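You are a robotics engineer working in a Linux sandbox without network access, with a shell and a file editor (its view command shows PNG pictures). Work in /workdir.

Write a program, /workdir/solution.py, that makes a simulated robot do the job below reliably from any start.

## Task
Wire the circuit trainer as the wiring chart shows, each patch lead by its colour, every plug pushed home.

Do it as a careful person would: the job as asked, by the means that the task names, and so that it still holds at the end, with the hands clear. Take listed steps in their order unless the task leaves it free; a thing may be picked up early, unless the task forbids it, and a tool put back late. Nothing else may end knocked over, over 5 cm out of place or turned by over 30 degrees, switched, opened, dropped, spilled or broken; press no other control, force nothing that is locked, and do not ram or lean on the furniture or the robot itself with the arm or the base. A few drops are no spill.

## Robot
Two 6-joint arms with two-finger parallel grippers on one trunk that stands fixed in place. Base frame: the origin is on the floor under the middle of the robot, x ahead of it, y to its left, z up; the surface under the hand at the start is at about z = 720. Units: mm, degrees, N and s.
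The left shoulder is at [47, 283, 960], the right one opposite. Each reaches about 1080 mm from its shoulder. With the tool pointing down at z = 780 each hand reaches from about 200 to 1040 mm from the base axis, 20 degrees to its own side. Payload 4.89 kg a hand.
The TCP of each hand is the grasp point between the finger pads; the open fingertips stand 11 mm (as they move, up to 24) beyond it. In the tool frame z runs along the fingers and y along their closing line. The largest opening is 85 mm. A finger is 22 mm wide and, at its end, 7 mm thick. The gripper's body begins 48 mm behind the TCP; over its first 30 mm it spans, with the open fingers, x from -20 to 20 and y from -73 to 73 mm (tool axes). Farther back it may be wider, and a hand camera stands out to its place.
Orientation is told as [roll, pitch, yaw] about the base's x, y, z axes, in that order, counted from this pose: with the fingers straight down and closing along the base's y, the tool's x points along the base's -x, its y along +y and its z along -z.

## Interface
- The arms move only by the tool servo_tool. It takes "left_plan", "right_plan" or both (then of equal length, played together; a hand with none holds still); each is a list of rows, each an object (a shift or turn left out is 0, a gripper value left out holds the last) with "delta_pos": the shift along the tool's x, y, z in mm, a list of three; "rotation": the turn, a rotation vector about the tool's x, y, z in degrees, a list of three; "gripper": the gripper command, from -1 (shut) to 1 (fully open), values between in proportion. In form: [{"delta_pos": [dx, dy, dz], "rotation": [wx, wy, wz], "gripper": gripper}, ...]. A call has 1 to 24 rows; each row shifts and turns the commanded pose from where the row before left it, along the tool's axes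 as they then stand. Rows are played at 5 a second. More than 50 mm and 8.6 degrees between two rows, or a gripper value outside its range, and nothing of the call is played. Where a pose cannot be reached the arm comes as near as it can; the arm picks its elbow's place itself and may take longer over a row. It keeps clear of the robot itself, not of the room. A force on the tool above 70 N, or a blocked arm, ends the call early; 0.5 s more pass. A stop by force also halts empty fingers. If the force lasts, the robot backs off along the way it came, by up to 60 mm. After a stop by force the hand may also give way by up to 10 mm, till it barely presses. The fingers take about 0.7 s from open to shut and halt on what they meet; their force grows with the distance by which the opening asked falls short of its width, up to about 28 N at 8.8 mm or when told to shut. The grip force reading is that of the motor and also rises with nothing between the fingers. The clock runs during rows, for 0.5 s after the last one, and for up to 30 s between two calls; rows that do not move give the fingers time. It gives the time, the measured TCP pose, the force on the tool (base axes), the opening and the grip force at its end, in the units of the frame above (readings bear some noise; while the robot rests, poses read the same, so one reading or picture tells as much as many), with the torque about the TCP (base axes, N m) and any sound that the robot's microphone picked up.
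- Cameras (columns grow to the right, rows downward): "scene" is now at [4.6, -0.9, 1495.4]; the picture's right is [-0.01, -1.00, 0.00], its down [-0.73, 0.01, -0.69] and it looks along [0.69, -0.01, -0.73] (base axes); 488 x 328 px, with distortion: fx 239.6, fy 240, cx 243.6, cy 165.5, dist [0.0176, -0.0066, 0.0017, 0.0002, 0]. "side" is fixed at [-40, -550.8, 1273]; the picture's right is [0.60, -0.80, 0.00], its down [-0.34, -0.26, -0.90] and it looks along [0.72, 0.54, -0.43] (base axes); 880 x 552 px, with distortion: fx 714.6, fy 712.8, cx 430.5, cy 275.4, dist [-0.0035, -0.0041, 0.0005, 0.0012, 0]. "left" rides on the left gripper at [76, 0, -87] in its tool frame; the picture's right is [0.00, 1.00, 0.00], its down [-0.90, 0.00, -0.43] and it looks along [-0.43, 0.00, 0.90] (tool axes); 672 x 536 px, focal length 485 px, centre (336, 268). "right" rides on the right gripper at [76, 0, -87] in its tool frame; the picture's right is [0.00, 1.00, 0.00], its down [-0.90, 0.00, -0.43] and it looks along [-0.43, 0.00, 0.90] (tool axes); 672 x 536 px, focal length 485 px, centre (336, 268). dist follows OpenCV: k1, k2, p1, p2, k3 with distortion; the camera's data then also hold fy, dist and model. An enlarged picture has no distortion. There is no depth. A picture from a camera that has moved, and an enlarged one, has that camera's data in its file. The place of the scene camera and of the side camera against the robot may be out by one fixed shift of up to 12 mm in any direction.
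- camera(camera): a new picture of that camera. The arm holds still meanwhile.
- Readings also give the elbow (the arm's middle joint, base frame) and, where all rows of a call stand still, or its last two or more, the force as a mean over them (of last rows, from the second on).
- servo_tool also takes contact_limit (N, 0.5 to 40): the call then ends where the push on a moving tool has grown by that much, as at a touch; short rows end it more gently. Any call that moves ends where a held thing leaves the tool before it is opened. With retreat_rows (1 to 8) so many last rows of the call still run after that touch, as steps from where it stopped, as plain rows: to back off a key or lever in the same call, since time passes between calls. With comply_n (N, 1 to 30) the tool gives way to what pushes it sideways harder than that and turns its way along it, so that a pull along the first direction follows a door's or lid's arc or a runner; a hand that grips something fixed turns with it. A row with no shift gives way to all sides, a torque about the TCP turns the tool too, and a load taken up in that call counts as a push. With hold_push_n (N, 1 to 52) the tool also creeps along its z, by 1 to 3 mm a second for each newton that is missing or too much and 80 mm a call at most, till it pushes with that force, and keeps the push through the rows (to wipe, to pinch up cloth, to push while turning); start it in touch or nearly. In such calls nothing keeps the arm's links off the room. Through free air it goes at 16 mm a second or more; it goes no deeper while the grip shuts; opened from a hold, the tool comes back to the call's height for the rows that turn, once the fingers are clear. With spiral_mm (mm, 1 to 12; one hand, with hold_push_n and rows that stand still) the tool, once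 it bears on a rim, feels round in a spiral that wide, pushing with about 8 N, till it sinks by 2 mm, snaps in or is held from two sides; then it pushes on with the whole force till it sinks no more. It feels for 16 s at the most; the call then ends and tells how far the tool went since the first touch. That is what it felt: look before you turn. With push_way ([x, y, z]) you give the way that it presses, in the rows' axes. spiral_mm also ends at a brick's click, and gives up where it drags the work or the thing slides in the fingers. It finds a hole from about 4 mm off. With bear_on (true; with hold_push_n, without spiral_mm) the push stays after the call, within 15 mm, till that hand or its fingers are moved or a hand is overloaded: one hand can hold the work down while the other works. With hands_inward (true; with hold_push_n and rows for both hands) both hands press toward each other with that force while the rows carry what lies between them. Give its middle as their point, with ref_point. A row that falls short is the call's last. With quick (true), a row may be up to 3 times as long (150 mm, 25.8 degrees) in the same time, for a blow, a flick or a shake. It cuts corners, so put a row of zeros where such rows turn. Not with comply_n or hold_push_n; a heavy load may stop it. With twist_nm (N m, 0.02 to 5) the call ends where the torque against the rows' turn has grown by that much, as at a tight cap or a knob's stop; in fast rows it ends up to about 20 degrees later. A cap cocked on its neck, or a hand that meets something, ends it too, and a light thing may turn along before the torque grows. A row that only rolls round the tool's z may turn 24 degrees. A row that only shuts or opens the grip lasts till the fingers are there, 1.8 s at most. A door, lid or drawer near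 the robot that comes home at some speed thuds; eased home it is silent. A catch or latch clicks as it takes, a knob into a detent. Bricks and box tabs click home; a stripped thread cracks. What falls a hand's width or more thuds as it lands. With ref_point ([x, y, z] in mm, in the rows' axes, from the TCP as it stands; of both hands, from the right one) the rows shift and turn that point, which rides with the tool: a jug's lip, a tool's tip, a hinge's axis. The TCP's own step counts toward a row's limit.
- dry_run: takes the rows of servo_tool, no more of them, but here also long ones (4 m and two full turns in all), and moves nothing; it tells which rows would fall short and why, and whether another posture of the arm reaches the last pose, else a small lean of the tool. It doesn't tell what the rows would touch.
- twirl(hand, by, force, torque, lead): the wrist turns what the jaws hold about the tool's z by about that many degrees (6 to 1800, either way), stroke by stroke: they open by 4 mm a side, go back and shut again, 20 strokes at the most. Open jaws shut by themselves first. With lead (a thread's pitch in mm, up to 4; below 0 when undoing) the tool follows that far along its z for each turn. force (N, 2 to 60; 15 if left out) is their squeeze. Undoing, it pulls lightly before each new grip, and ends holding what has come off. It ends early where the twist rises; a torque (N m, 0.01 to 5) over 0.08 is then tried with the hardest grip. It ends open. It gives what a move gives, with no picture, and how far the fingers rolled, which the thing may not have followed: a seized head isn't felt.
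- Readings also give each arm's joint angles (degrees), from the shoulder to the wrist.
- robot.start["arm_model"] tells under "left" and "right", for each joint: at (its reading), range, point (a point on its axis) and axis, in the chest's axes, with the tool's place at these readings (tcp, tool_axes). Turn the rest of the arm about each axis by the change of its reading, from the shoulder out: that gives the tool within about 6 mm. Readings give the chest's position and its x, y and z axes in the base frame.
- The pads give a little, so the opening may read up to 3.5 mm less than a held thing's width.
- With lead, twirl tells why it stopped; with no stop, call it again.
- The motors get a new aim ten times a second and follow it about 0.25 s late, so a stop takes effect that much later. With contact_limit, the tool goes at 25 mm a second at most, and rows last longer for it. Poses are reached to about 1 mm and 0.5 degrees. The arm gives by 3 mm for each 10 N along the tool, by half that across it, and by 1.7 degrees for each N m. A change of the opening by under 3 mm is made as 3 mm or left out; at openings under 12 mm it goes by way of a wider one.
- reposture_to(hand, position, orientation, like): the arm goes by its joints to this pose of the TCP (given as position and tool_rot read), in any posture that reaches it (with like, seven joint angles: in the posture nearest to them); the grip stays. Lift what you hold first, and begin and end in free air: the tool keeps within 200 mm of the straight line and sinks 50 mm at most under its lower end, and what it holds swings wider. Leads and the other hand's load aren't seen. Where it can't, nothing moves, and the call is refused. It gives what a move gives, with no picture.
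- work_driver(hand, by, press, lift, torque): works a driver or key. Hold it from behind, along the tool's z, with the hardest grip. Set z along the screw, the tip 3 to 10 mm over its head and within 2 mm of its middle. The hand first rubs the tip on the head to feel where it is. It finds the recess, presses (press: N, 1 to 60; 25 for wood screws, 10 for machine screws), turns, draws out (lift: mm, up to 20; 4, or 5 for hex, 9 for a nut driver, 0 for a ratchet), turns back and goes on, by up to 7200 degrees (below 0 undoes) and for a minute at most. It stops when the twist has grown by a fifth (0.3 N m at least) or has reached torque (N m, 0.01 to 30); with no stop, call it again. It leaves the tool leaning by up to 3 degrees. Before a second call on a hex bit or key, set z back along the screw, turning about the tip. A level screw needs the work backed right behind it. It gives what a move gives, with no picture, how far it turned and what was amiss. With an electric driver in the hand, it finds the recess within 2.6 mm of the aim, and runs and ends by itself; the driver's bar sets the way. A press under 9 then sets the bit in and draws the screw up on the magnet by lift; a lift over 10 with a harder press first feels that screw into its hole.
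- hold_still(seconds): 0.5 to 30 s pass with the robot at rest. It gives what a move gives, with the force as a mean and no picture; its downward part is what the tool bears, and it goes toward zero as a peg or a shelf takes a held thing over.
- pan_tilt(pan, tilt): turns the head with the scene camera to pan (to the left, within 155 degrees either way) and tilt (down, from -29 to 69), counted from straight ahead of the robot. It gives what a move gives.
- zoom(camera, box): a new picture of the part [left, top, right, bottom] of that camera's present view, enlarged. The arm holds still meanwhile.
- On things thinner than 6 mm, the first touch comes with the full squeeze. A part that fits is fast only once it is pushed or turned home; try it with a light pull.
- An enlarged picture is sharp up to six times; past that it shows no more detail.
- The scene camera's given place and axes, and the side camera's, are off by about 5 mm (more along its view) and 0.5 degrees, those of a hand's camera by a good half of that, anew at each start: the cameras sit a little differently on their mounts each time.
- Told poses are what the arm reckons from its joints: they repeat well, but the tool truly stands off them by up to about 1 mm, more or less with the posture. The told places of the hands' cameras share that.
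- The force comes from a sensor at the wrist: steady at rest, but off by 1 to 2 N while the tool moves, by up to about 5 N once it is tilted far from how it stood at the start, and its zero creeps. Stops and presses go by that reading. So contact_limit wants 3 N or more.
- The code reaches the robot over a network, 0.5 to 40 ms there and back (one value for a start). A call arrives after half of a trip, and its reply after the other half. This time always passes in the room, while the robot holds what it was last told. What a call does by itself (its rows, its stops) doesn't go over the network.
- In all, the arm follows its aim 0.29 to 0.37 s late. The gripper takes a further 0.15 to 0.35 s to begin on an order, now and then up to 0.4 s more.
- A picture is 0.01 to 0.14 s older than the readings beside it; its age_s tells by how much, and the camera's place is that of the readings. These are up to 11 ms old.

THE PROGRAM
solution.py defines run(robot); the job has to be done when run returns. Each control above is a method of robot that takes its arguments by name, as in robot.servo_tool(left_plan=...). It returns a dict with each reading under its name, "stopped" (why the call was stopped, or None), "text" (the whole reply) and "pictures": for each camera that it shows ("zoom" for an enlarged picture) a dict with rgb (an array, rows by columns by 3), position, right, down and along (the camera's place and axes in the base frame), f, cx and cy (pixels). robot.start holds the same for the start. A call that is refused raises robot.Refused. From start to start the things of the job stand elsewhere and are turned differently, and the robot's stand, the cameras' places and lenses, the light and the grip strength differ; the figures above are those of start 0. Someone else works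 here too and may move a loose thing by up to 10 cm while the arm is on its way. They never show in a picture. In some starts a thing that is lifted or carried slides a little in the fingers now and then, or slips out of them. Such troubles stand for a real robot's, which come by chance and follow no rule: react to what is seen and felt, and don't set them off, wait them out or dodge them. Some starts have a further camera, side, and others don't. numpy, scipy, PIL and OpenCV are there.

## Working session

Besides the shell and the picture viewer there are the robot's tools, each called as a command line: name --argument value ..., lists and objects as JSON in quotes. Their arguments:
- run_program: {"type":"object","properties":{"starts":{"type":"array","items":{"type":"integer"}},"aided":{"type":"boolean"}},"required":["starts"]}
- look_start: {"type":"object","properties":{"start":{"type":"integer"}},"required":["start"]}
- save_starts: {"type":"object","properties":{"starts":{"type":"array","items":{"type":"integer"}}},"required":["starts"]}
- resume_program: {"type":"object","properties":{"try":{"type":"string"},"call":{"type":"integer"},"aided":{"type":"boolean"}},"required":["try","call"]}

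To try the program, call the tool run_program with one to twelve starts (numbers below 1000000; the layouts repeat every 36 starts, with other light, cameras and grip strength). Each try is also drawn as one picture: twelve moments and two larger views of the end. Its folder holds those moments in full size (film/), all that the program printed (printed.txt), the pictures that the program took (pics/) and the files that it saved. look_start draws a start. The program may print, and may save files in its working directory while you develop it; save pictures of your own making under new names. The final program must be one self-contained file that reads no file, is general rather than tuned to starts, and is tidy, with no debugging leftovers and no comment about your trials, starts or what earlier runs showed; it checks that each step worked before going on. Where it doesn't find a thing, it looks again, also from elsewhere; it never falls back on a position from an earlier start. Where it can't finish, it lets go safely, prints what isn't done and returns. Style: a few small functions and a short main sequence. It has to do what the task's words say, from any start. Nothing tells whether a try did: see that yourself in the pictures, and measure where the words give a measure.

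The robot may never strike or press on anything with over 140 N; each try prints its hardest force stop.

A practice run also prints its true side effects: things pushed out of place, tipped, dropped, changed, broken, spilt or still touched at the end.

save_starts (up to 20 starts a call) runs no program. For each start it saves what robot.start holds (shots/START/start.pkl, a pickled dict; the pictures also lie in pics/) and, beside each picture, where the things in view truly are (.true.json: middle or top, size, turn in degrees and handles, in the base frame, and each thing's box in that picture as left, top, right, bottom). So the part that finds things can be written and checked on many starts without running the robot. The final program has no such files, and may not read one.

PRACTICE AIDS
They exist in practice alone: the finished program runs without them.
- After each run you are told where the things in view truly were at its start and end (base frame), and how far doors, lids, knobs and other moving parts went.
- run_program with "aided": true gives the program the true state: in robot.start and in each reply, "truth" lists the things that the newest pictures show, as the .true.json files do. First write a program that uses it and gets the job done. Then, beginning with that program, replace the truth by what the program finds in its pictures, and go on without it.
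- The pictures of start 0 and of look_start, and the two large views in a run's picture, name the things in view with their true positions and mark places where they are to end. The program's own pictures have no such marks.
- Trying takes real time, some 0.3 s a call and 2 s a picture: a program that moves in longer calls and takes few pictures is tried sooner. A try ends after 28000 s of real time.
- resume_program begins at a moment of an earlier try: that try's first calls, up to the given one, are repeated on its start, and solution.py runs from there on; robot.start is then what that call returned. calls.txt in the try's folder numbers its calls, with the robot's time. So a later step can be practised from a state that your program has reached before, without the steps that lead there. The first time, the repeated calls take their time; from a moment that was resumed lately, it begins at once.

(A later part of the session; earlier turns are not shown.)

```bash
cd /workdir; cat src/g_job.py; cat dev/mk.sh dev/dbg.py dev/ed.py dev/sum.sh dev/lg.sh
```

```text
# ---------------------------------------------------------------- the job

# A plan without a terminal only moves its plug into the open. The anchor is the lead's other end.
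Plan = namedtuple("Plan", "cost hand plug grasp terminal anchor")

# Where to look for plugs, in the kit's frame.
REGIONS = [(60, 290), (60, -290), (-120, 260), (-120, -260), (-80, 0), (130, 110), (130, -110),
           (200, 340), (200, -340), (20, 480), (20, -480), (-280, 0)]


def merged(leads, but=None):
    return np.concatenate([np.zeros((1, 3))] + [points for colour, points in leads.items() if colour != but])


class Job:
    """The state of the work: what is wired, where loose plugs were last seen and what has been tried."""

    def __init__(self, robot):
        self.robot, self.hands = robot, [Hand(robot, side) for side in SIDE]
        self.hand, self.room, self.wiring, self.on_panel, self.home = self.hands[0], None, {}, {}, set()
        self.last_seen, self.failed, self.just_felt = {}, [], set()
        self.moves, self.lost, self.sweeps, self.presses = Counter(), Counter(), Counter(), Counter()

    def get_ready(self):
        for hand in self.hands:
            hand.move(hand.rest)
        self.room = find_room(self.robot)
        for hand in self.hands:
            self.switch_to(hand)
            calibrate(hand, self.room)
        self.wiring = read_chart(self.hand, self.room)
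        self.check_panel()

    def switch_to(self, hand):
        if hand is not self.hand:
            self.hand.park(self.room)
        self.hand, self.room.kit = hand, hand.kit or self.room.kit

    def at_terminal(self, step, name, *arguments):
        """Does a step at a terminal with the hand at work or, if its arm would stretch too far or finds no way, with the other."""
        over = stack([Pose(self.room.socket(name) + height * UP, TOOL_DOWN) for height in (PAD_END, CARRY_HEIGHT)])
        spare, best = sorted(self.hands, key=lambda hand: (min(*hand.arm.solve(over)[1], 8), hand is self.hand))
        self.switch_to(best)
        try:
            return step(best, self.room, name, *arguments)
        except NoWay:
            self.switch_to(spare)
            return step(spare, self.room, name, *arguments)

    def ends(self, colour=None):
        return {name for lead, ends in self.wiring.items() for name in ends if colour in (None, lead)}

    def wanted(self, colour=None):
        """The terminals that still lack their plug."""
        return self.ends(colour) - self.room.plugged

    def follow_trainer(self, views):
        """Finds where the trainer now stands, since a tug on a cord can slide it."""
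        room = self.room
        for reach in ((14, 14, 3), (105, 105, 15)):
            found = [find_panel(view, room.panel, reach) for view in views]
            places = [place_of(sighting[0]) for sighting in found if sighting]
            if len(places) > 1:
                panel = standing_at(np.median(places, 0), room.kit.p[2])
                if norm(panel.world(SOCKETS) - room.panel.world(SOCKETS)).max() > 0.5:
                    room.slid = Pose(room.kit.local(panel.p[None])[0], room.kit.R.T @ panel.R)
                return
        if not any(seen_sockets(view, room.panel) for view in views):
            raise Trouble("the trainer is not where it was")

    def check_panel(self):
        """Looks at how the cords lie over the panel and which plugs stand in it; a doubtful one is to be felt for."""
        room = self.room
        views = self.hand.survey(room, room.panel.point([-5, 0, 0]), 370)
        if len(views) < 3:
            raise Trouble("the panel could not be looked at")
        self.follow_trainer(views)
        room.prints = room.prints or printed_places(views, room)
        self.on_panel = lead_points(views, room, room.panel.point([-50, 0, 0]), 190, 150, step=3.0)
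        for colour, name in ((colour, name) for colour in COLOURS for name in self.wiring[colour]):
            filled, plug = standing_plug(views, room, colour, name)
            offset = plug.centre - room.socket(name) - PLUG_HALF * UP
            stands = filled > 0.85 and plug.score > 0.62 and norm(offset[:2]) < 2.5 and offset[2] < PIN_LENGTH - 1.5
            if stands and self.presses[name] < 2:
                room.plugged.add(name)
            if (filled < 0.5 or stands and offset[2] > 4.5) and name not in self.just_felt:
                self.home.discard(name)

    def covering(self, colour, name):
        """The points of other leads that lie over a terminal. On a disc of its own colour a cord only shows at the rim."""
        socket, ink = self.room.socket(name), TERMINAL_INKS[TERMINALS.index(name)]
        return np.concatenate([points[(norm((points - socket)[:, :2]) < 7 + 7 * (lead == ink)) & (points[:, 2] < socket[2] + 45)]
                               for lead, points in self.on_panel.items() if lead != colour])

    def failures(self, plug):
        return [plan for plan in self.failed if norm(plan.plug.centre - plug.centre) < 12]

    def doubt(self, plan):
        """The cost of a plan's likeness to those that failed, of a plug that hardly showed and of a risky grasp."""
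        again = [1 + alike(plan.grasp, old.grasp, 181) + 5 * alike(plan.grasp, old.grasp, 25) for old in self.failures(plan.plug)]
        return sum(again) + 15 * max(0.55 - plan.plug.score, 0) + 1.5 * max(plan.grasp.cost - 7, 0)

    def loose_plugs(self, views, colour, spot):
        """A lead's loose plugs in these views; a faint one no longer counts where taking it has failed."""
        plugs = [plug for plug in find_plugs(views, self.room, colour, spot, 170)
                 if plug.score > min(0.3 + 0.12 * len(self.failures(plug)), 0.5)][:len(self.wanted(colour))]
        if plugs and plugs[0].score > 0.5:
            self.last_seen[colour] = np.mean([plug.centre for plug in plugs], 0)
        return plugs

    def hovers(self, hand, colour, held, axes, terminal):
        return hovers(hand, self.room, held, axes, terminal, merged(self.on_panel, colour), self.wanted())

    def workable(self, plan, colour):
        """Whether the hand has a clear way to the plan's grasp, and on to its terminal."""
        hand, grasp, room, above = plan.hand, plan.grasp, self.room, self.room.kit.p[2] + CARRY_HEIGHT
        probes, held, ready = hand_points(grasp.opening), plan.plug.within(grasp.pose), grasp.pose.back(50)
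        closing_in = stretch(ready, grasp.pose, 6)
        path = room.clearance(hand.arm, closing_in, probes).min() > 0.6 and hand.route(room, ready, above=above, probes=probes)
        if not path:
            return False
        if plan.terminal and not any(hand.route(room, pose, grasp.pose.shifted(35 * UP), above, np.r_[probes, held.surface])
                                     for _, pose in self.hovers(hand, colour, held, grasp.pose.R, plan.terminal)[:3]):
            return False
        self.switch_to(hand)
        return hand.reaches(stack([path, grasp.pose]))

    def seating_plans(self, colour, plug, anchor, leads):
        for hand in self.hands:
            across = 0.01 * max(-SIDE[hand.side] * plug.centre[1], 0) + (hand is not self.hand)
            for grasp, terminal in product(seating_grasps(hand, self.room, plug, leads), self.wanted(colour)):
                far = 0.03 * max(norm(self.room.socket(terminal) - anchor) - 200, 0) * (len(self.wanted(colour)) > 1)
                for cost, _ in self.hovers(hand, colour, plug.within(grasp.pose), grasp.pose.R, terminal)[:1]:
                    yield Plan(grasp.cost + cost + far + across + 6 * self.presses[terminal], hand, plug, grasp, terminal, anchor)

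    def best_plan(self, views, colour, plugs):
        """The cheapest way to go on with a lead: setting a plug in, or moving it into the open. None if there is none."""
        room, plans = self.room, []
        seated = [room.socket(name) for name in self.ends(colour) & room.plugged]
        for plug in plugs:
            others = [other for other in plugs if other is not plug]
            anchor = (seated + [other.centre for other in others] + [plug.centre])[0]
            points = lead_points(views, room, plug.centre, 120, 110, plugs)
            leads = np.concatenate([merged(points)] + [other.surface for other in others])
            plans += self.seating_plans(colour, plug, anchor, leads)
            plans += [Plan(grasp.cost + 8 + 2.5 * self.moves[colour], self.hand, plug, grasp, None, anchor)
                      for grasp in moving_grasps(self.hand, room, plug, points[colour], leads)]
        plans.sort(key=lambda plan: plan.cost + self.doubt(plan))
        return next((plan for plan in plans if self.workable(plan, colour)), None)

    def search(self, colour):
        """Looks for a lead's loose plugs, first where they were last seen, until there is a plan for one."""
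        room, spots = self.room, [self.room.kit.point([x, y, BOARD_Z]) for x, y in REGIONS]
        if colour in self.last_seen:
            spots = sorted(spots + [self.last_seen[colour]], key=lambda spot: norm(spot - self.last_seen[colour]))
        count, viewpoints = (6, DICE.permutation(VIEWPOINTS + FURTHER_VIEWPOINTS)) if self.lost[colour] else (4, VIEWPOINTS)
        for spot in spots:
            self.switch_to(self.hands[int(room.kit.local(spot[None])[0, 1] < 0)])
            views = self.hand.survey(room, spot, 310, count, viewpoints)
            if len(views) < 3:
                continue
            for other in set(COLOURS) - set(self.last_seen) - {colour}:
                self.loose_plugs(views, other, spot)
            plugs = self.loose_plugs(views, colour, spot)
            plan = self.best_plan(views, colour, plugs)
            if plugs and not (plan and plan.plug.score > 0.6 and norm(plan.plug.centre - spot) < 130):
                for plug in [plan.plug] if plan else plugs:
                    views += self.hand.survey(room, plug.centre, 240, 3, FURTHER_VIEWPOINTS)
                middle = np.mean([plug.centre for plug in plugs], 0)
                plan = self.best_plan(views, colour, self.loose_plugs(views, colour, middle))
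            if plan:
                return plan, views
        self.lost[colour] += 1
        raise Lost("no loose %s plug could be found and reached" % colour)

    def seat(self, colour, plan, held):
        """Carries a held plug over its socket, sets it in and lets go."""
        hand, room, above = self.hand, self.room, self.room.kit.p[2] + CARRY_HEIGHT
        poses = [pose for _, pose in self.hovers(hand, colour, held, hand.aim.R, plan.terminal)]
        carry(hand, room, poses, above, plan.anchor)
        set_in(hand, room, find_in_hand(hand, room, colour, held), plan.terminal)
        room.plugged.add(plan.terminal)
        self.moves[colour] = self.presses[plan.terminal] = 0
        let_go(hand, 22.0)

    def move_aside(self, colour, plan, held, views):
        """Lays a held plug in the open, where it is easy to take again."""
        room, slack = self.room, plan.grasp.slack
        below = (underside(room, plan.plug) if slack < 45 else -UP) @ plan.grasp.pose.R
        leads = lead_points(views, room, room.kit.point([-90, 250 * SIDE[views[0].side], BOARD_Z]), 130, 35, step=3.5)
        leads = np.r_[merged(leads, colour), merged(self.on_panel, colour)]
        poses = resting_poses(self.hand, room, held, below, plan.anchor, 210 - slack / 2, leads, 2 * self.moves[colour])
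        self.moves[colour] += 1
        lay_down(self.hand, room, poses, slack, plan.anchor)

    def carry_out(self, colour, plan, views):
        """Takes a plug and seats it; if that is not the plan, or fails, lays it in the open."""
        self.failed.append(plan)
        self.just_felt.clear()
        held = take(self.hand, self.room, colour, plan.plug, plan.grasp)
        other_end = self.home & self.ends(colour)
        self.home -= other_end  # it has to be pressed again if the carrying goes wrong
        try:
            if plan.terminal and held.score:
                self.seat(colour, plan, held)
        finally:
            if self.hand.holds:
                self.move_aside(colour, plan, held, views)
            here = self.hand.pose.point(held.centre)
            drawn = unit(plan.anchor - here) * min(norm(plan.anchor - here), 240)
            self.last_seen[colour] = here + drawn * (plan.terminal in self.room.plugged)
        self.home |= other_end
        self.failed.pop()

    def unpressed(self, colour):
        return self.ends(colour) & self.room.plugged - self.home

    def advance(self, colour):
        """One step with a lead: its sockets are cleared of cords, or a plug is set in and pressed home."""
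        for name in self.wanted(colour):
            cord = self.covering(colour, name)
            if len(cord) > 2 and self.sweeps[name] < 3:
                self.sweeps[name] += 1
                return self.at_terminal(sweep_aside, name, cord, merged(self.on_panel, colour), 2 * (self.sweeps[name] - 1))
        for _ in range(3):
            if not self.unpressed(colour):
                self.carry_out(colour, *self.search(colour))
        for name in self.unpressed(colour):
            self.press(colour, name)

    def press(self, colour, name):
        """Presses a plug home. One that is gone, or has twice refused, counts as loose again."""
        proud = self.at_terminal(press_home, name, merged(self.on_panel, colour))
        self.presses[name] = self.presses[name] + 1 if proud >= 2.2 else 0
        if abs(proud) < 2.2:
            self.just_felt.add(name)
            return self.home.add(name)
        if proud < 0 or self.presses[name] >= 2:
            self.room.plugged.remove(name)
            self.last_seen[colour], self.sweeps[name] = self.room.socket(name), 0
        raise Trouble("the plug did not go home in socket " + name)

    def get_clear(self):
        """Lowers and lets go of whatever is held, and lifts the hand away."""
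        hand, top = self.hand, self.room.kit.p[2] + CARRY_HEIGHT
        if hand.holds:
            way = stretch(hand.aim, hand.aim.shifted(-250 * UP), 5)
            free = np.cumprod(self.room.clearance(hand.arm, way, hand.probes) > 4) > 0
            if free.any():
                hand.follow(way.pick(free), contact_limit=4)
        hand.grip(22.0 if hand.holds else hand.opening)
        if hand.aim.p[2] < top:
            hand.move(hand.aim.back(35), step=10, contact_limit=GUARD)
        hand.rise(self.room, top)
        hand.get_free(self.room)

    def attempt(self, step, *arguments):
        """Tries a step; gives what went wrong, or None."""
        try:
            step(*arguments)
        except (Trouble, self.robot.Refused) as trouble:
            print("Trying again:", trouble)
            self.get_clear()
            return trouble
        return None

    def wire(self):
        """Works on lead after lead, and comes back to those that are not done."""
        for colour in 3 * self.inner_first():
            for _ in range(7):
                if self.ends(colour) <= self.home:
                    break
                trouble = self.attempt(self.advance, colour)
                self.attempt(self.check_panel)
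                if isinstance(trouble, Lost):
                    break

    def firm_up(self):
        """Presses every plug once more, since a tug on its cord may have lifted it."""
        for colour in COLOURS:
            for name in self.ends(colour) & self.home:
                self.home.remove(name)
                self.attempt(self.press, colour, name)
        self.attempt(self.check_panel)

    def inner_first(self):
        """The leads from the middle of the panel outwards, so that no cord is strung across an empty socket."""
        return sorted(COLOURS, key=lambda colour: sum(abs(SOCKETS[TERMINALS.index(name), 1]) for name in self.wiring[colour]))


def run(robot):
    job = Job(robot)
    try:
        job.get_ready()
    except (Trouble, robot.Refused) as trouble:
        print("Not done, no lead is wired:", trouble)
        return
    job.wire()
    job.firm_up()
    job.wire()
    job.attempt(job.hand.park, job.room)
    missing = sorted(job.ends() - job.home)
    print("Not done, no plug is home in " + ", ".join(missing) if missing else "All leads are wired.")
#!/bin/bash
cd /workdir; cat src/*.py dev/dbg.py $1 > solution.py; python -m py_compile solution.py && python -m pyflakes solution.py 2>/dev/null | head


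import pickle, time, builtins, traceback, os
np.set_printoptions(suppress=True, precision=2, linewidth=200)
LOG = open('dbg.txt', 'w')
DBG = {'t': 0.0, 'n': 0, 'truth': [], 'views': [], 'events': []}
LAST = [None, 0]
def print(*a, **k):
    if a and str(a[0]).startswith('Trying'):
        LAST[1] = LAST[1] + 1 if LAST[0] == DBG['n'] else 0; LAST[0] = DBG['n']
        if LAST[1] > 3: return
    builtins.print('%6.1f #%d' % (DBG['t'], DBG['n']), *[round(float(x), 2) if isinstance(x, (float, np.floating)) else x for x in a], file=LOG, flush=True)
class Spy:
    def __init__(self, robot): self.r = robot; self.start = robot.start; self.Refused = robot.Refused
    def __getattr__(self, name):
        def call(**k):
            if DBG['t'] > 4200: raise RuntimeError('too long')
            r = getattr(self.r, name)(**k)
            DBG['t'] = r.get('t', DBG['t']); DBG['n'] += 1; DBG['text'] = r['text']
            if r.get('pictures') and 'truth' in r: DBG['truth'] = r['truth']
            if 'heard' in r['text']: print('      heard' if 'snap' in r['text'] else '  heard', r['text'].split('heard')[1][:40].split('\n')[0])
            if r.get('stopped') and 'force on the tool changed' not in r['stopped']: print('  STOP', r['stopped'][:100 + 150 * ('passed' in r['stopped'])])
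            return r
        return call
_vi = View.__init__
def _view_init(self, picture, hand=None):
    _vi(self, picture, hand); self.id = len(DBG['views']); self.truth = DBG['truth']; self.t = DBG['t']
    DBG['views'].append(dict({k: v for k, v in vars(self).items() if k != 'maps'}, told=tuple(self.told), camera=tuple(self.camera),
        rgb=cv2.imencode('.jpg', np.asarray(picture['rgb'], np.uint8), [1, 98, cv2.IMWRITE_JPEG_SAMPLING_FACTOR, cv2.IMWRITE_JPEG_SAMPLING_FACTOR_444])[1]))
View.__init__ = _view_init
def plain(x):
    if isinstance(x, View): return x.id
    if isinstance(x, Room): return ('Room', tuple(x.kit), tuple(x.chart), set(x.plugged), x.prints, tuple(x.slid))
    if isinstance(x, Hand): return ('Hand', x.side, tuple(x.aim), x.opening, x.load)
    if isinstance(x, Job): return ('Job', plain(x.room), plain(x.on_panel), plain(x.failed), dict(x.moves), plain(x.hand))
    if isinstance(x, (Pose, Plug, Grasp, Plan)): return (type(x).__name__,) + tuple(plain(y) for y in x)
    if isinstance(x, (list, tuple)): return [plain(y) for y in x]
    if isinstance(x, dict): return {k: plain(v) for k, v in x.items()}
    return x
def truth_of(view, colour, plug):
    T = [t for t in view.truth if t['name'] == colour + ' patch plug']
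    if not T: return ''
    t = min(T, key=lambda t: norm(plug.centre + 7 * plug.pin - t['centre']))
    return 'err %.0f' % norm(plug.centre + 7 * plug.pin - t['centre'])
def spy(owner, name, after=None, before=None):
    f = owner[name] if isinstance(owner, dict) else getattr(owner, name)
    def g(*a, **k):
        e = dict(name=name, t=DBG['t'], n=DBG['n'], args=plain(a), v=len(DBG['views'])); DBG['events'].append(e); e['i'] = len(DBG['events']) - 1
        if before: before(e, *a)
        r = f(*a, **k); e['out'] = plain(r)
        if after: after(e, r, *a)
        return r
    if isinstance(owner, dict): owner[name] = g
    else: setattr(owner, name, g)
def ints(v): return ','.join('%.0f' % x for x in v)
def _lp(e, r, job, views, colour, spot):
    K = job.room.kit
    print('e%d' % e['i'], colour, 'v%d+%d' % (views[0].id, len(views)), '@' + ints(K.local(spot[None])[0, :2]), ' | '.join('%s pin %s s%.2f %s' % (ints(K.local(p.centre[None])[0]), ints(10 * p.pin @ K.R), p.score, truth_of(views[-1], colour, p)) for p in r))
def _co(e, job, colour, plan, *a):
    h = plan.plug.within(plan.grasp.pose)
    print('e%d PLAN' % e['i'], plan.hand.side[0], colour, ints(job.room.kit.local(plan.plug.centre[None])[0]), '->', plan.terminal, 'slack %.0f' % plan.grasp.slack if plan.grasp.slack else 'lean %d' % np.degrees(np.arctan2(h.pin[0], h.pin[2])),
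          'cost %.1f/%.1f tilt %d' % (plan.cost, plan.grasp.cost, between(plan.grasp.pose.R[:, 2], -UP)))
def _cp(e, r, job):
    near = {n: len(job.covering(c, n)) for c in COLOURS for n in job.wanted(c)}
    print('e%d PANEL v%d' % (e['i'], e['v']), 'home', ''.join(n + ' ' for n in sorted(job.home)), ''.join('PROUD ' + n for n in job.room.plugged - job.home), ' '.join('cov %s:%d' % x for x in near.items() if x[1]), 'slid ' + ints(place_of(job.room.slid)) if norm(job.room.slid.p) > 1.5 else '')
def _sp(e, r, views, room, colour, name):
    if name in room.plugged or r[0] > 0.2: print('      stand', name, 'fill %.2f s%.2f' % (r[0], r[1].score), (r[1].centre - room.socket(name) - 17 * UP).round(1))
def _la(e, r, hand, room, colour, plug, *a):
    class V: truth = DBG['truth']
    print('    look e%d v%d' % (e['i'], e['v']), ((r.centre - plug.centre) @ hand.pose.R).round(1), 'ang %.0f s%.2f' % (between(r.pin, plug.pin), r.score), truth_of(V, colour, r))
spy(Job, 'loose_plugs', _lp); spy(Job, 'carry_out', before=_co); spy(Job, 'best_plan'); spy(Job, 'check_panel', _cp)
G = globals(); spy(G, 'look_again', _la); spy(G, 'standing_plug', _sp)
spy(G, 'sweep_aside', before=lambda e, hand, room, name, *a: print('e%d SWEEP' % e['i'], name))
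def _si(e, r, hand, room, held, name):
    d = hand.pose.point(held.tip) - room.socket(name); y = hand.pose.R[:, 1]
    print('  set in', name, 'pecks', (DBG['n'] - e['n'] - 1) // 3, 'at %.1f %.1f depth %.1f' % (d @ np.cross(y, UP), d @ y, -d[2]), 'boot', ints(10 * hand.pose.R @ held.boot @ room.kit.R))
spy(G, 'set_in', _si)
spy(G, 'let_go', before=lambda e, hand, opening: opening == 28 and print('  laid at', ints(hand.kit.local(hand.pose.p[None])[0]), 'tilt %d' % between(hand.pose.R[:, 2], -UP)))
_play = Hand.play
def play(self, rows, **k):
    r = _play(self, rows, **k)
    if self.opening == 0 and (abs(self.force[2]) > 10 or 'gripper' in rows[0]): print('      force', self.force, 'z %.1f' % (self.pose.p[2] - (self.kit.p[2] if self.kit else 773) - 58.1), 'w', self.width)
    return r
Hand.play = play
_go = Hand.go
def go(self, path, **k):
    _go(self, path, **k)
    d = self.aim.p - path.p[-1]
    if norm(d) > 1.5: print('    drift', d.round(1))
Hand.go = go
_reaches = Hand.reaches
def reaches(self, path):
    r = _reaches(self, path)
    if not r: print('    dry:', DBG['text'][:200].replace('\n', ' '))
    return r
Hand.reaches = reaches
_run = run
def run(robot):
    t0 = time.time()
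    try: _run(Spy(robot))
    except Exception: print(traceback.format_exc()); builtins.print(traceback.format_exc()[-300:])
    print('real %.0f cpu %.0f' % (time.time() - t0, time.process_time()))
    dump(robot.start)
def dump(start):
    for k in range(0, len(DBG['views']), 80): pickle.dump(DBG['views'][k:k + 80], open('dbg_v%02d.pkl' % (k // 80), 'wb'))
    pickle.dump(dict(DBG, views=[], start={k: v for k, v in start.items() if k != 'pictures'}), open('dbg.pkl', 'wb'))
spy(G, 'unhook', before=lambda e, hand, room, anchor: print('  UNHOOK at', ints(room.kit.local(hand.pose.p[None])[0]), 'F', ints(hand.force), 'anchor', ints(room.kit.local(anchor[None])[0])),
    after=lambda e, r, hand, room, anchor: print('    drawn to', ints(room.kit.local(hand.pose.p[None])[0]), 'F', ints(hand.force)))
import re
def sub(f,a,b):
    s=open('/workdir/src/'+f).read()
    assert s.count(a)==1,(f,s.count(a),a[:70])
    open('/workdir/src/'+f,'w').write(s.replace(a,b))
def block(f,start,end,new):
    s=open('/workdir/src/'+f).read()
    assert s.count(start)==1,(f,s.count(start),start)
    a=s.index(start); b=s.index(end,a+1) if end else len(s)
    open('/workdir/src/'+f,'w').write(s[:a]+new+s[b:])
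#!/bin/bash
for d in /workdir/runs/$1_*; do f=$d/dbg.txt; echo "${d##*start}: $(grep -c Trying $f) retries; $(grep -o 'All leads.*\|Not done.*' $f) $(grep -c thud $f) thuds, $(grep -c 'left the tool; the' $f) slips, $(grep -c UNHOOK $f) unhooks, $(grep -c 'laid at' $f) laid; $(grep PANEL $f | tail -1 | grep -o 'slid.*'); pecks $(grep 'set in' $f | awk '{printf "%s ", $7}')"; done
cat /workdir/runs/$1_*/dbg.txt | grep Trying | cut -d: -f2 | cut -c1-70 | sort | uniq -c
#!/bin/bash
# condensed log: lg.sh RUNDIR [depth: 2 = hide lines indented by >= 4]
grep -v "^ *[0-9.]* #[0-9]*  \{${2:-4},\}" $1/dbg.txt | sed 's/^ *//; s/\.[0-9] #/ #/' | cut -c1-150
```

```bash
cd /workdir; cat src/c_view.py; cat src/e_plan.py
```

```text
# ---------------------------------------------------------------- pictures, the panel and the chart

class View:
    """A picture and the pinhole camera that took it."""

    def __init__(self, picture, hand=None):
        self.rgb, self.f = np.asarray(picture["rgb"], np.float32), picture["f"]
        self.centre = np.array([picture["cx"], picture["cy"]]) - 0.5
        self.told = Pose(np.array(picture["position"]), np.stack([picture[k] for k in ("right", "down", "along")], 1))
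        self.side, self.white, self.opening = (hand.side, hand.white, hand.width) if hand else (None, np.ones(3), None)
        self.camera, self.maps = remounted(self.told, hand.mount) if hand else self.told, {}

    @property
    def tool(self):
        axes = self.told.R @ CAMERA_AXES.T
        return Pose(self.told.p - axes @ CAMERA_AT, axes)

    def project(self, points):
        local = (points - self.camera.p) @ self.camera.R
        return self.f * local[..., :2] / np.maximum(local[..., 2:], 1) + self.centre

    def scale(self, points):
        """Pixels to the mm at these points."""
        return self.f / np.maximum((points - self.camera.p) @ self.camera.R[:, 2], 1)

    def sample(self, image, points, outside=0.0, order=1):
        pixels = self.project(points)
        return ndimage.map_coordinates(image, [pixels[..., 1], pixels[..., 0]], order=order, cval=outside)


def inks(rgb, window):
    """How much each pixel looks like each printing ink, judged against the white near it."""
    size = (int(window) | 1,) * 2
    white = cv2.blur(cv2.dilate(cv2.blur(rgb, (3, 3)), np.ones(size, np.uint8)), size)
    r, g, b = np.moveaxis(rgb / (white + 5), -1, 0)
    found = {"red": (r - np.maximum(g, b)) / 0.45, "blue": (b - np.maximum(r, g)) / 0.2,
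             "green": (g - np.maximum(r, b)) / 0.15, "yellow": np.minimum((g - b) / 0.35, (r - b) / 0.45)}
    found["black"] = (0.85 - np.maximum(np.maximum(r, g), b)) / 0.4 - np.maximum(found["blue"], 0)
    return {ink: np.clip(amount, 0, 1) for ink, amount in found.items()}


def standing_at(places, height, lean=0.0):
    """Poses from rows of x, y and yaw."""
    places = np.asarray(places, float)
    return Pose(np.concatenate([places[..., :2], np.full_like(places[..., :1], height)], -1),
                spin(places[..., 2]) @ turn([0, lean, 0]))


def find_marks(view, marks, height, lean, middle, reach):
    """The x, y and yaw at which the ten coloured terminal marks best fit the picture, and how well."""
    scale = view.scale(standing_at(middle, height, lean).point(marks.mean(0)))
    maps, best, quality = inks(view.rgb, 36 * scale), np.array(middle, float), 0.0
    weights = np.array([0.4 if ink == "black" else 1.0 for ink in TERMINAL_INKS])
    for span, step in ((reach, (7, 7, 3)), ((12, 12, 5), (1, 1, 0.5))):
        places = best + grid(*[np.arange(-s, s + 0.1, d) for s, d in zip(span, step)])
        points = standing_at(places, height, lean).world(marks)
        spots = {ink: cv2.GaussianBlur(m, (0, 0), 6 * scale) - cv2.GaussianBlur(m, (0, 0), 16 * scale) for ink, m in maps.items()}
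        found = np.stack([view.sample(spots[ink], points[:, i]) for i, ink in enumerate(TERMINAL_INKS)], 1)
        score = np.sqrt(np.clip(found, 0, 0.5)) @ weights / weights.sum()
        best, quality = places[np.argmax(score)], score.max()
    return best, quality


def socket_centre(view, guess):
    """Where the rim of a socket's disc puts its centre on the panel, or None if too little of it shows."""
    dimmest, rays, centre = view.rgb.min(2), around(UP, 48), guess.copy()
    for span in (4.5, 3.0, 1.5):
        radii = SOCKET_RADIUS + np.arange(-span, span, 0.1)
        profile = view.sample(dimmest, centre + rays[:, None] * radii[:, None], np.nan)
        rise = np.nan_to_num(profile[:, 8:] - profile[:, :-8])
        peak = np.maximum(rise - rise.max(1, keepdims=True) / 2, 0)
        seen = rise.max(1) > 8
        if seen.sum() < 26:
            return None
        rim = (peak[seen] @ radii[4:-4]) / peak[seen].sum(1)
        fit = least_squares(lambda x: rim - rays[seen, :2] @ x[:2] - x[2], [0, 0, SOCKET_RADIUS], loss="cauchy", f_scale=0.3)
        centre[:2] += fit.x[:2]
    return centre if np.sum(np.abs(fit.fun) < 0.35) >= 26 and abs(fit.x[2] - SOCKET_RADIUS) < 0.9 else None


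def seen_sockets(view, kit):
    centres = [socket_centre(view, guess) for guess in kit.world(SOCKETS)]
    return [(index, centre) for index, centre in enumerate(centres) if centre is not None]


def place_of(pose):
    return np.array([pose.p[0], pose.p[1], np.degrees(np.arctan2(-pose.R[0, 1], pose.R[1, 1]))])


def find_panel(view, kit, reach=(35, 35, 6)):
    """The kit's exact pose in a hand's picture and the sockets that show it, or None."""
    place, quality = find_marks(view, SOCKETS, kit.p[2], 0, place_of(kit), reach)
    seen = seen_sockets(view, standing_at(place, kit.p[2]))
    if len(seen) < 4:
        return None
    index, centres = (np.array(column) for column in zip(*seen))
    fit = least_squares(lambda x: (standing_at(x, kit.p[2]).world(SOCKETS[index]) - centres).ravel(), place, loss="soft_l1")
    return standing_at(fit.x, kit.p[2]), index, view.project(centres)


def calibrate(hand, room):
    """Finds how the hand's camera truly sits, what white looks like to it, and the kit's pose."""
    side, sightings = SIDE[hand.side], []
    for lean, distance, yaw in (((20, 0), 330, 0), ((45, 0), 250, 0), ((25, 30 * side), 250, -50),
                                ((5, 10 * side), 230, -100), ((15, -20 * side), 280, 40), ((20, 0), 260, 0)):
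        view = hand.look(room, room.kit.point(SOCKETS.mean(0)), lean, distance, yaws=(yaw, 0.7 * yaw))
        found = view and find_panel(view, room.kit)
        if found:
            room.kit = found[0]
            sightings.append((view, found[1], found[2]))

    def misfit(x):
        sockets = standing_at(x[6:9], x[9]).world(SOCKETS)
        for view, _, _ in sightings:
            view.camera = remounted(view.told, x[:6])
        return np.concatenate([(view.project(sockets[index]) - pixels).ravel() for view, index, pixels in sightings])

    if len(sightings) < 4:
        raise Trouble("the panel was not seen well enough")
    fit = least_squares(misfit, np.r_[hand.mount, place_of(room.kit), room.kit.p[2]], loss="soft_l1")
    if np.percentile(np.abs(fit.fun), 85) > 1.5:
        raise Trouble("the views of the panel disagree")
    hand.mount = fit.x[:6]
    hand.kit = room.kit = standing_at(fit.x[6:9], fit.x[9])
    view, face = sightings[0][0], room.kit.world(grid(np.arange(-80, 0, 5), np.arange(-150, 150, 5), [0]))
    white = np.array([np.median(view.sample(view.rgb[..., c], face)) for c in range(3)])
    hand.white = white / white.mean()


def find_room(robot):
    """The kit and the chart, roughly, as the head camera shows them."""
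    for pan, tilt in ((None, None), (0, 44), (15, 44), (-15, 44), (0, 32)):
        if pan is not None:
            robot.pan_tilt(pan=pan, tilt=tilt)
        view = View(robot.zoom(camera="scene", box=[122, 40, 366, 204])["pictures"]["zoom"])
        kit, kit_quality = find_marks(view, SOCKETS, TABLE_Z + PANEL_HEIGHT, 0, (620, 0, 0), (280, 320, 24))
        chart, chart_quality = find_marks(view, CHART_RINGS, TABLE_Z, CHART_LEAN, kit + (200, 0, 0), (150, 280, 36))
        if min(kit_quality, chart_quality) > 0.45:
            return Room(standing_at(kit, TABLE_Z + PANEL_HEIGHT), standing_at(chart, TABLE_Z, CHART_LEAN))
    raise Trouble("the trainer and its chart were not found")


def drawn_wire(view, chart, ink):
    """The two terminals that a line of this ink joins, straight or by a square detour, or None."""
    best, ends = 20, None
    for (first, a), (second, b) in combinations(zip(TERMINALS, CHART_RINGS), 2):
        for detour in np.r_[0, -60:-20:3, 21:61:3] if a[2] == b[2] else [0]:
            corners = [a, a + detour * UP, b + detour * UP, b]
            line = np.concatenate([np.linspace(p, q, int(norm(q - p) / 2)) for p, q in zip(corners, corners[1:])])
            inked = view.sample(ink, chart.world(line[norm(line[:, None] - CHART_RINGS).min(1) > 12])) > 0.4
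            score = 2 * inked.sum() - 10 * (~inked).sum()
            if score > best:
                best, ends = score, (first, second)
    return ends


def read_chart(hand, room):
    """The pair of terminals for each colour; also settles where the chart stands."""
    for lean in ((48, 10), (40, -15), (55, 25), (35, 0)):
        view = hand.look(room, room.chart.point([0, 0, 165]), (lean[0], lean[1] * SIDE[hand.side]), 480)
        if view is None:
            continue
        place, quality = find_marks(view, CHART_RINGS, TABLE_Z, CHART_LEAN, place_of(room.chart), (49, 49, 9))
        if quality > 0.5:
            room.chart = standing_at(place, TABLE_Z, CHART_LEAN)
            maps = inks(view.rgb, 36 * view.scale(room.chart.point([0, 0, 150])))
            wiring = {colour: drawn_wire(view, room.chart, cv2.dilate(maps[colour], None)) for colour in COLOURS}
            if all(wiring.values()) and len(set(sum(wiring.values(), ()))) == 2 * len(COLOURS):
                return wiring
    raise Trouble("the chart could not be read")


# ---------------------------------------------------------------- planning

# The slack of a grasp is the length of cord between the fingers and the plug.
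Grasp = namedtuple("Grasp", "cost pose opening slack")

# Angles between the fingers and the pin at which a plug can be stood up, each with its cost.
# Above 0 the pin leans towards the camera.
LEANS = {0: 0.0, 15: 0.0, 30: 0.0, 45: 0.5, 60: 2.0, -15: 1.0, -60: 4.0, -75: 4.0}
AZIMUTHS = np.arange(0.0, 360.0, 15.0)
DICE = np.random.default_rng(0)


def turning(a, b):
    """The angle between two sets of axes."""
    return np.degrees(np.arccos(np.clip((np.sum(a * b, axis=(-2, -1)) - 1) / 2, -1, 1)))


def pinches(point, axis, leans, shifts, bites, rolls=AZIMUTHS):
    """Poses that pinch a rod from above, with a corner of the pads so far along it and so far past it; and their leans."""
    roll, lean, shift, bite = grid(rolls, leans, shifts, bites).T[..., None]
    closing = turn(roll * axis) @ unit(np.cross(axis, [1e-3, 0, 1]))
    beside, sign, sin, cos = np.cross(closing, axis), np.where(lean < 0, -1, 1), np.sin(np.radians(lean)), np.cos(np.radians(lean))
    axes = np.stack([sin * axis + cos * beside, closing, cos * axis - sin * beside], -1)
    corner = point + shift * axis - sign * bite * beside
    from_above = axes[:, 2, 2] < -0.35
    return Pose(corner + sign * PAD_HALF * axes[..., 0] - PAD_END * axes[..., 2], axes).pick(from_above), lean[from_above, 0]


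def hold(poses, line):
    """How many of a line's points are well between the pads."""
    x, _, z = np.moveaxis(poses.local(line), -1, 0)
    return np.clip(np.minimum(PAD_HALF - np.abs(x), PAD_END - z) / 3, 0, 1).sum(1)


def tangle(poses, opening, leads):
    """The cost of the leads that lie between or under the fingers, or in the rest of the hand's way."""
    fingers = np.array([[-PAD_HALF - 1, -opening / 2 - 7, PAD_END - 36], [PAD_HALF + 1, opening / 2 + 7, PAD_END]])
    near = leads[norm(leads - poses.p.mean(0)) < 70]
    pinched = (box_distance(poses.local(near), fingers) < 0).sum(1)
    brushed = (hand_distance(poses, opening, leads[::6]) < 1).sum(1)
    return 1.5 * np.sqrt(pinched) + 0.8 * np.sqrt(brushed)


def rate(hand, room, poses, costs, openings, spared, gap, leads, slack=0.0):
    """The best of these poses, as grasps, that keep clear of the kit and stay that far from the spared points."""
    grasps = []
    for extra, opening in enumerate(openings):
        tips = grid([-PAD_HALF, PAD_HALF], np.outer([-1, 1], [5, opening / 2 + 7]).ravel(), [PAD_END])
        index = np.flatnonzero(np.isfinite(costs))
        index = index[room.distance(poses.pick(index).world(tips)).min(1) > 0.6]
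        for width in (opening, opening - 9):
            index = index[hand_distance(poses.pick(index), width, spared).min(1) > gap]
        index = index[hand.arm.solve(poses.pick(index))[1] > 5]
        index = index[np.argsort(costs[index])[:700]]
        clear = room.clearance(hand.arm, poses.pick(index), hand_points(opening))
        index, clear = index[clear > 0.6], clear[clear > 0.6]
        if len(index):
            total = costs[index] + extra + np.maximum(1.2 - clear, 0) + tangle(poses.pick(index), opening, leads)
            grasps += [Grasp(cost, poses.pick(i), opening, slack) for cost, i in zip(total, index)]
    return grasps


def alike(a, b, angle):
    return norm(a.pose.p - b.pose.p) < 22 and turning(a.pose.R, b.pose.R) < angle


def distinct(grasps, count=20):
    """The cheapest grasps, no two alike."""
    chosen = []
    for grasp in sorted(grasps, key=lambda grasp: grasp.cost):
        if len(chosen) < count and not any(alike(grasp, other, 10) for other in chosen):
            chosen.append(grasp)
    return chosen


def body_pinches(plug, axis, leans):
    poses, lean = pinches(plug.centre, axis, leans, np.arange(-26, 5, 2), (4.2, 4.9, 5.6, 8, 11))
    held = hold(poses, plug.centre + np.outer(np.arange(0.5 - PLUG_HALF, PLUG_HALF), plug.pin))
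    return poses, lean, np.where(held > 4, 14 / np.maximum(held, 4), np.inf)


def seating_grasps(hand, room, plug, leads):
    """Grasps in which a plug can be stood in a socket."""
    poses, lean, costs = body_pinches(plug, plug.pin, list(LEANS))
    lowest = ((poses.world([[-PAD_HALF, 0, PAD_END], [PAD_HALF, 0, PAD_END]]) - plug.centre) @ plug.pin).max(1)
    hides_pin = np.maximum(poses.R[:, :, 0] @ plug.boot - 0.3, 0)
    costs = np.where(lowest < 10, costs + [LEANS[a] for a in lean] + 3 * hides_pin, np.inf)
    return distinct(rate(hand, room, poses, costs, (22.0, 17.0), plug.boot_line, 3.8, leads))


def underside(room, plug):
    """The side on which to lay a plug: as it lies but not on its boot, or turned over if its cord holds the pin up."""
    flank, level = np.cross(plug.pin, plug.boot), square_to(-UP, plug.pin)
    upper_flank = flank if flank[2] > 0 else -flank
    if plug.pin[2] > 0.3 and room.kit_distance(plug.tip[None])[0] > 8:
        return upper_flank
    return level if level @ plug.boot < 0 else -upper_flank


def cord_pinches(room, place, way):
    """Poses that pinch a cord, and their costs. One that lies flat needs both fingertips close to the ground."""
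    if room.lies_flat(place):
        rolls = np.add.outer([0, 180], np.arange(-12, 13, 3)).ravel()
        poses = stack([pinches(room.ground(place), axis, (90,), (-11,), (-1.3, -2.5, -3.7), rolls)[0]
                       for axis in (square_to(way, UP), square_to(-way, UP))])
        return poses, 3 + 20 * np.abs(poses.R[:, 2, 1])
    poses = stack([pinches(place, axis, (90, 65, -65, 40, -40), (-11, -4), (2.5, 4, 7, 12))[0] for axis in (way, -way)])
    held = hold(poses, place + np.outer(np.arange(-8, 9, 2), way))
    shallow = 0.15 * np.maximum(poses.local(place[None])[:, 0, 2] - PAD_END + 10, 0)
    return poses, np.where(held > 2, 14 / np.maximum(held, 2) + shallow, np.inf)


def moving_grasps(hand, room, plug, cord, leads):
    """Grasps on a plug's body or on its cord in which it can be laid down elsewhere."""
    grasps, below = [], underside(room, plug)

    def awkwardness(poses):
        return 0.12 * np.maximum(between(poses.R[..., 2], below) - max(50, between(-UP, below) - 60), 0)

    for axis in (plug.pin, -plug.pin):
        poses, _, costs = body_pinches(plug, axis, [0, 30, 45, 60, 75, 90, -30, -60, -75])
        costs += awkwardness(poses) + 6 * np.maximum(-poses.R[:, :, 2] @ plug.boot - 0.6, 0)
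        grasps += rate(hand, room, poses, costs, (22.0, 17.0), plug.boot_line, 3.8, leads)
    pieces = np.r_[[np.r_[plug.boot_line[-1] + 3 * plug.boot, plug.boot]], cord_pieces(cord)]
    gaps, kinks = norm(pieces[:, None, :3] - pieces[:, :3]), norm(np.cross(pieces[:, None, 3:], pieces[:, 3:])) ** 6
    slacks = 10 + dijkstra(gaps * np.clip(gaps / 20, 1, 2) + 60 * kinks, indices=0)
    for slack, piece in sorted(zip(slacks, pieces.tolist())):
        if slack > 220 or slack > 60 and len(grasps) > 600:
            break
        place, way = np.reshape(piece, (2, 3))
        if np.any(norm(cord - place - 3 * way) < 4.5):
            poses, costs = cord_pinches(room, place, way)
            others = leads[cKDTree(place + np.outer(np.arange(-8, 9, 2), way)).query(leads)[0] > 7.5]
            grasps += rate(hand, room, poses, costs + 1 + 0.04 * slack + awkwardness(poses), (15.0,), plug.surface, 1.5, others, slack)
    return distinct(grasps, 30)


def upright(held, socket, height, azimuths):
    """Tool poses that hold a plug upright with its tip that high over a socket."""
    axes = spin(azimuths) @ TOOL_DOWN @ swing(held.pin, UP)
    return Pose(socket + height * UP - axes @ held.tip, axes)


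def hovers(hand, room, held, axes, terminal, leads, wanted):
    """Poses over a terminal from which a held plug can be set in, its cord clear of the wanted terminals; best first."""
    socket = room.socket(terminal)
    poses = upright(held, socket, -PIN_LENGTH, AZIMUTHS)
    stages = stack([poses, poses.shifted(50 * UP), poses.back(35)])
    gap = room.clearance(hand.arm, stages, hand_points(22.0)).reshape(3, -1).min(0)
    margin = hand.arm.solve(stages)[1].reshape(3, -1).min(0)
    costs = 0.3 * np.maximum(10 - gap, 0) + 0.15 * np.maximum(15 - margin, 0) + 0.004 * turning(poses.R, axes)
    boots = poses.R @ held.boot
    cords = socket + boots[:, None] * np.arange(20.0, 101, 10)[:, None]
    for other in wanted - {terminal}:
        costs += 4 * np.exp(-(norm(cords - room.socket(other)).min(1) / 22) ** 2)
    costs += 1.5 * (room.distance(cords[:, :3] + 10 * UP).min(1) < 2) + 0.6 * (boots @ room.kit.R[:, 0] + 1)
    costs += tangle(poses, 22.0, leads)
    return [(costs[i], poses.pick(i).shifted((PIN_LENGTH + 45) * UP)) for i in np.argsort(costs) if gap[i] > 4]


def easy_to_take(hand, room, spot, pins):
    """For a plug that lies at a spot in each of these directions, the share of nearby directions that let the hand come from its tail."""
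    along = square_to(pins, UP)
    axes = np.stack([unit(along + 1.2 * UP), np.cross(along, UP), unit(1.2 * along - UP)], -1)
    poses = Pose(spot + 15 * UP - 25 * axes[..., 2], axes)
    free = np.minimum(room.clearance(hand.arm, poses, hand_points(22.0)), room.clearance(hand.arm, poses.back(50), hand_points(22.0)))
    return ndimage.uniform_filter1d((free > 3) * 1.0, 5, mode="wrap")


def resting_poses(hand, room, held, below, anchor, reach, leads, chance):
    """Poses that lay a held plug on the open part of the board, with its cord drawn out from its other end; best first."""
    spots = room.kit.world(grid(np.arange(-165, 0, 20), np.arange(-330, 331, 30), [BOARD_Z + PLUG_RADIUS]))
    spare = reach - norm(spots - anchor)
    costs = 0.1 * np.maximum(75 - room.kit_distance(spots, BOARD_BOXES[2:]), 0) + np.maximum(0.03 * spare, -0.1 * spare)
    costs += 0.1 * np.maximum(45 - cKDTree(leads).query(spots)[0], 0) + 0.01 * norm(spots - hand.aim.p)
    costs += 0.03 * np.maximum(-120 - room.kit.local(spots)[:, 0], 0) + chance * DICE.random(len(costs))
    options = []
    for index, tilt in product(np.argsort(costs)[:6], (58, 40)):
        axes = spin(AZIMUTHS) @ TOOL_DOWN @ swing(UP, below, tilt).T
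        lowest = (hand.probes @ axes[0, 2]).min()
        places = spots[index] - axes @ held.centre
        places[:, 2] = room.kit.p[2] + BOARD_Z + 1.5 - lowest
        poses = Pose(places, axes)
        gap = np.minimum(room.clearance(hand.arm, poses, hand.probes), room.clearance(hand.arm, poses.back(35), hand.probes))
        drop = (held.surface @ axes[0, 2]).min() - lowest
        total = costs[index] + 0.2 * drop + 0.15 * between(axes[0] @ below, -UP) + 0.01 * turning(axes, hand.aim.R)
        total -= 8 * easy_to_take(hand, room, spots[index], axes @ held.pin) + 1.5 * axes @ held.boot @ unit(anchor - spots[index])
        total += chance * DICE.random(len(total))
        options += [(total[i], poses.pick(i)) for i in np.flatnonzero(gap > 1)]
    return [pose for _, pose in sorted(options, key=lambda option: option[0])]
```

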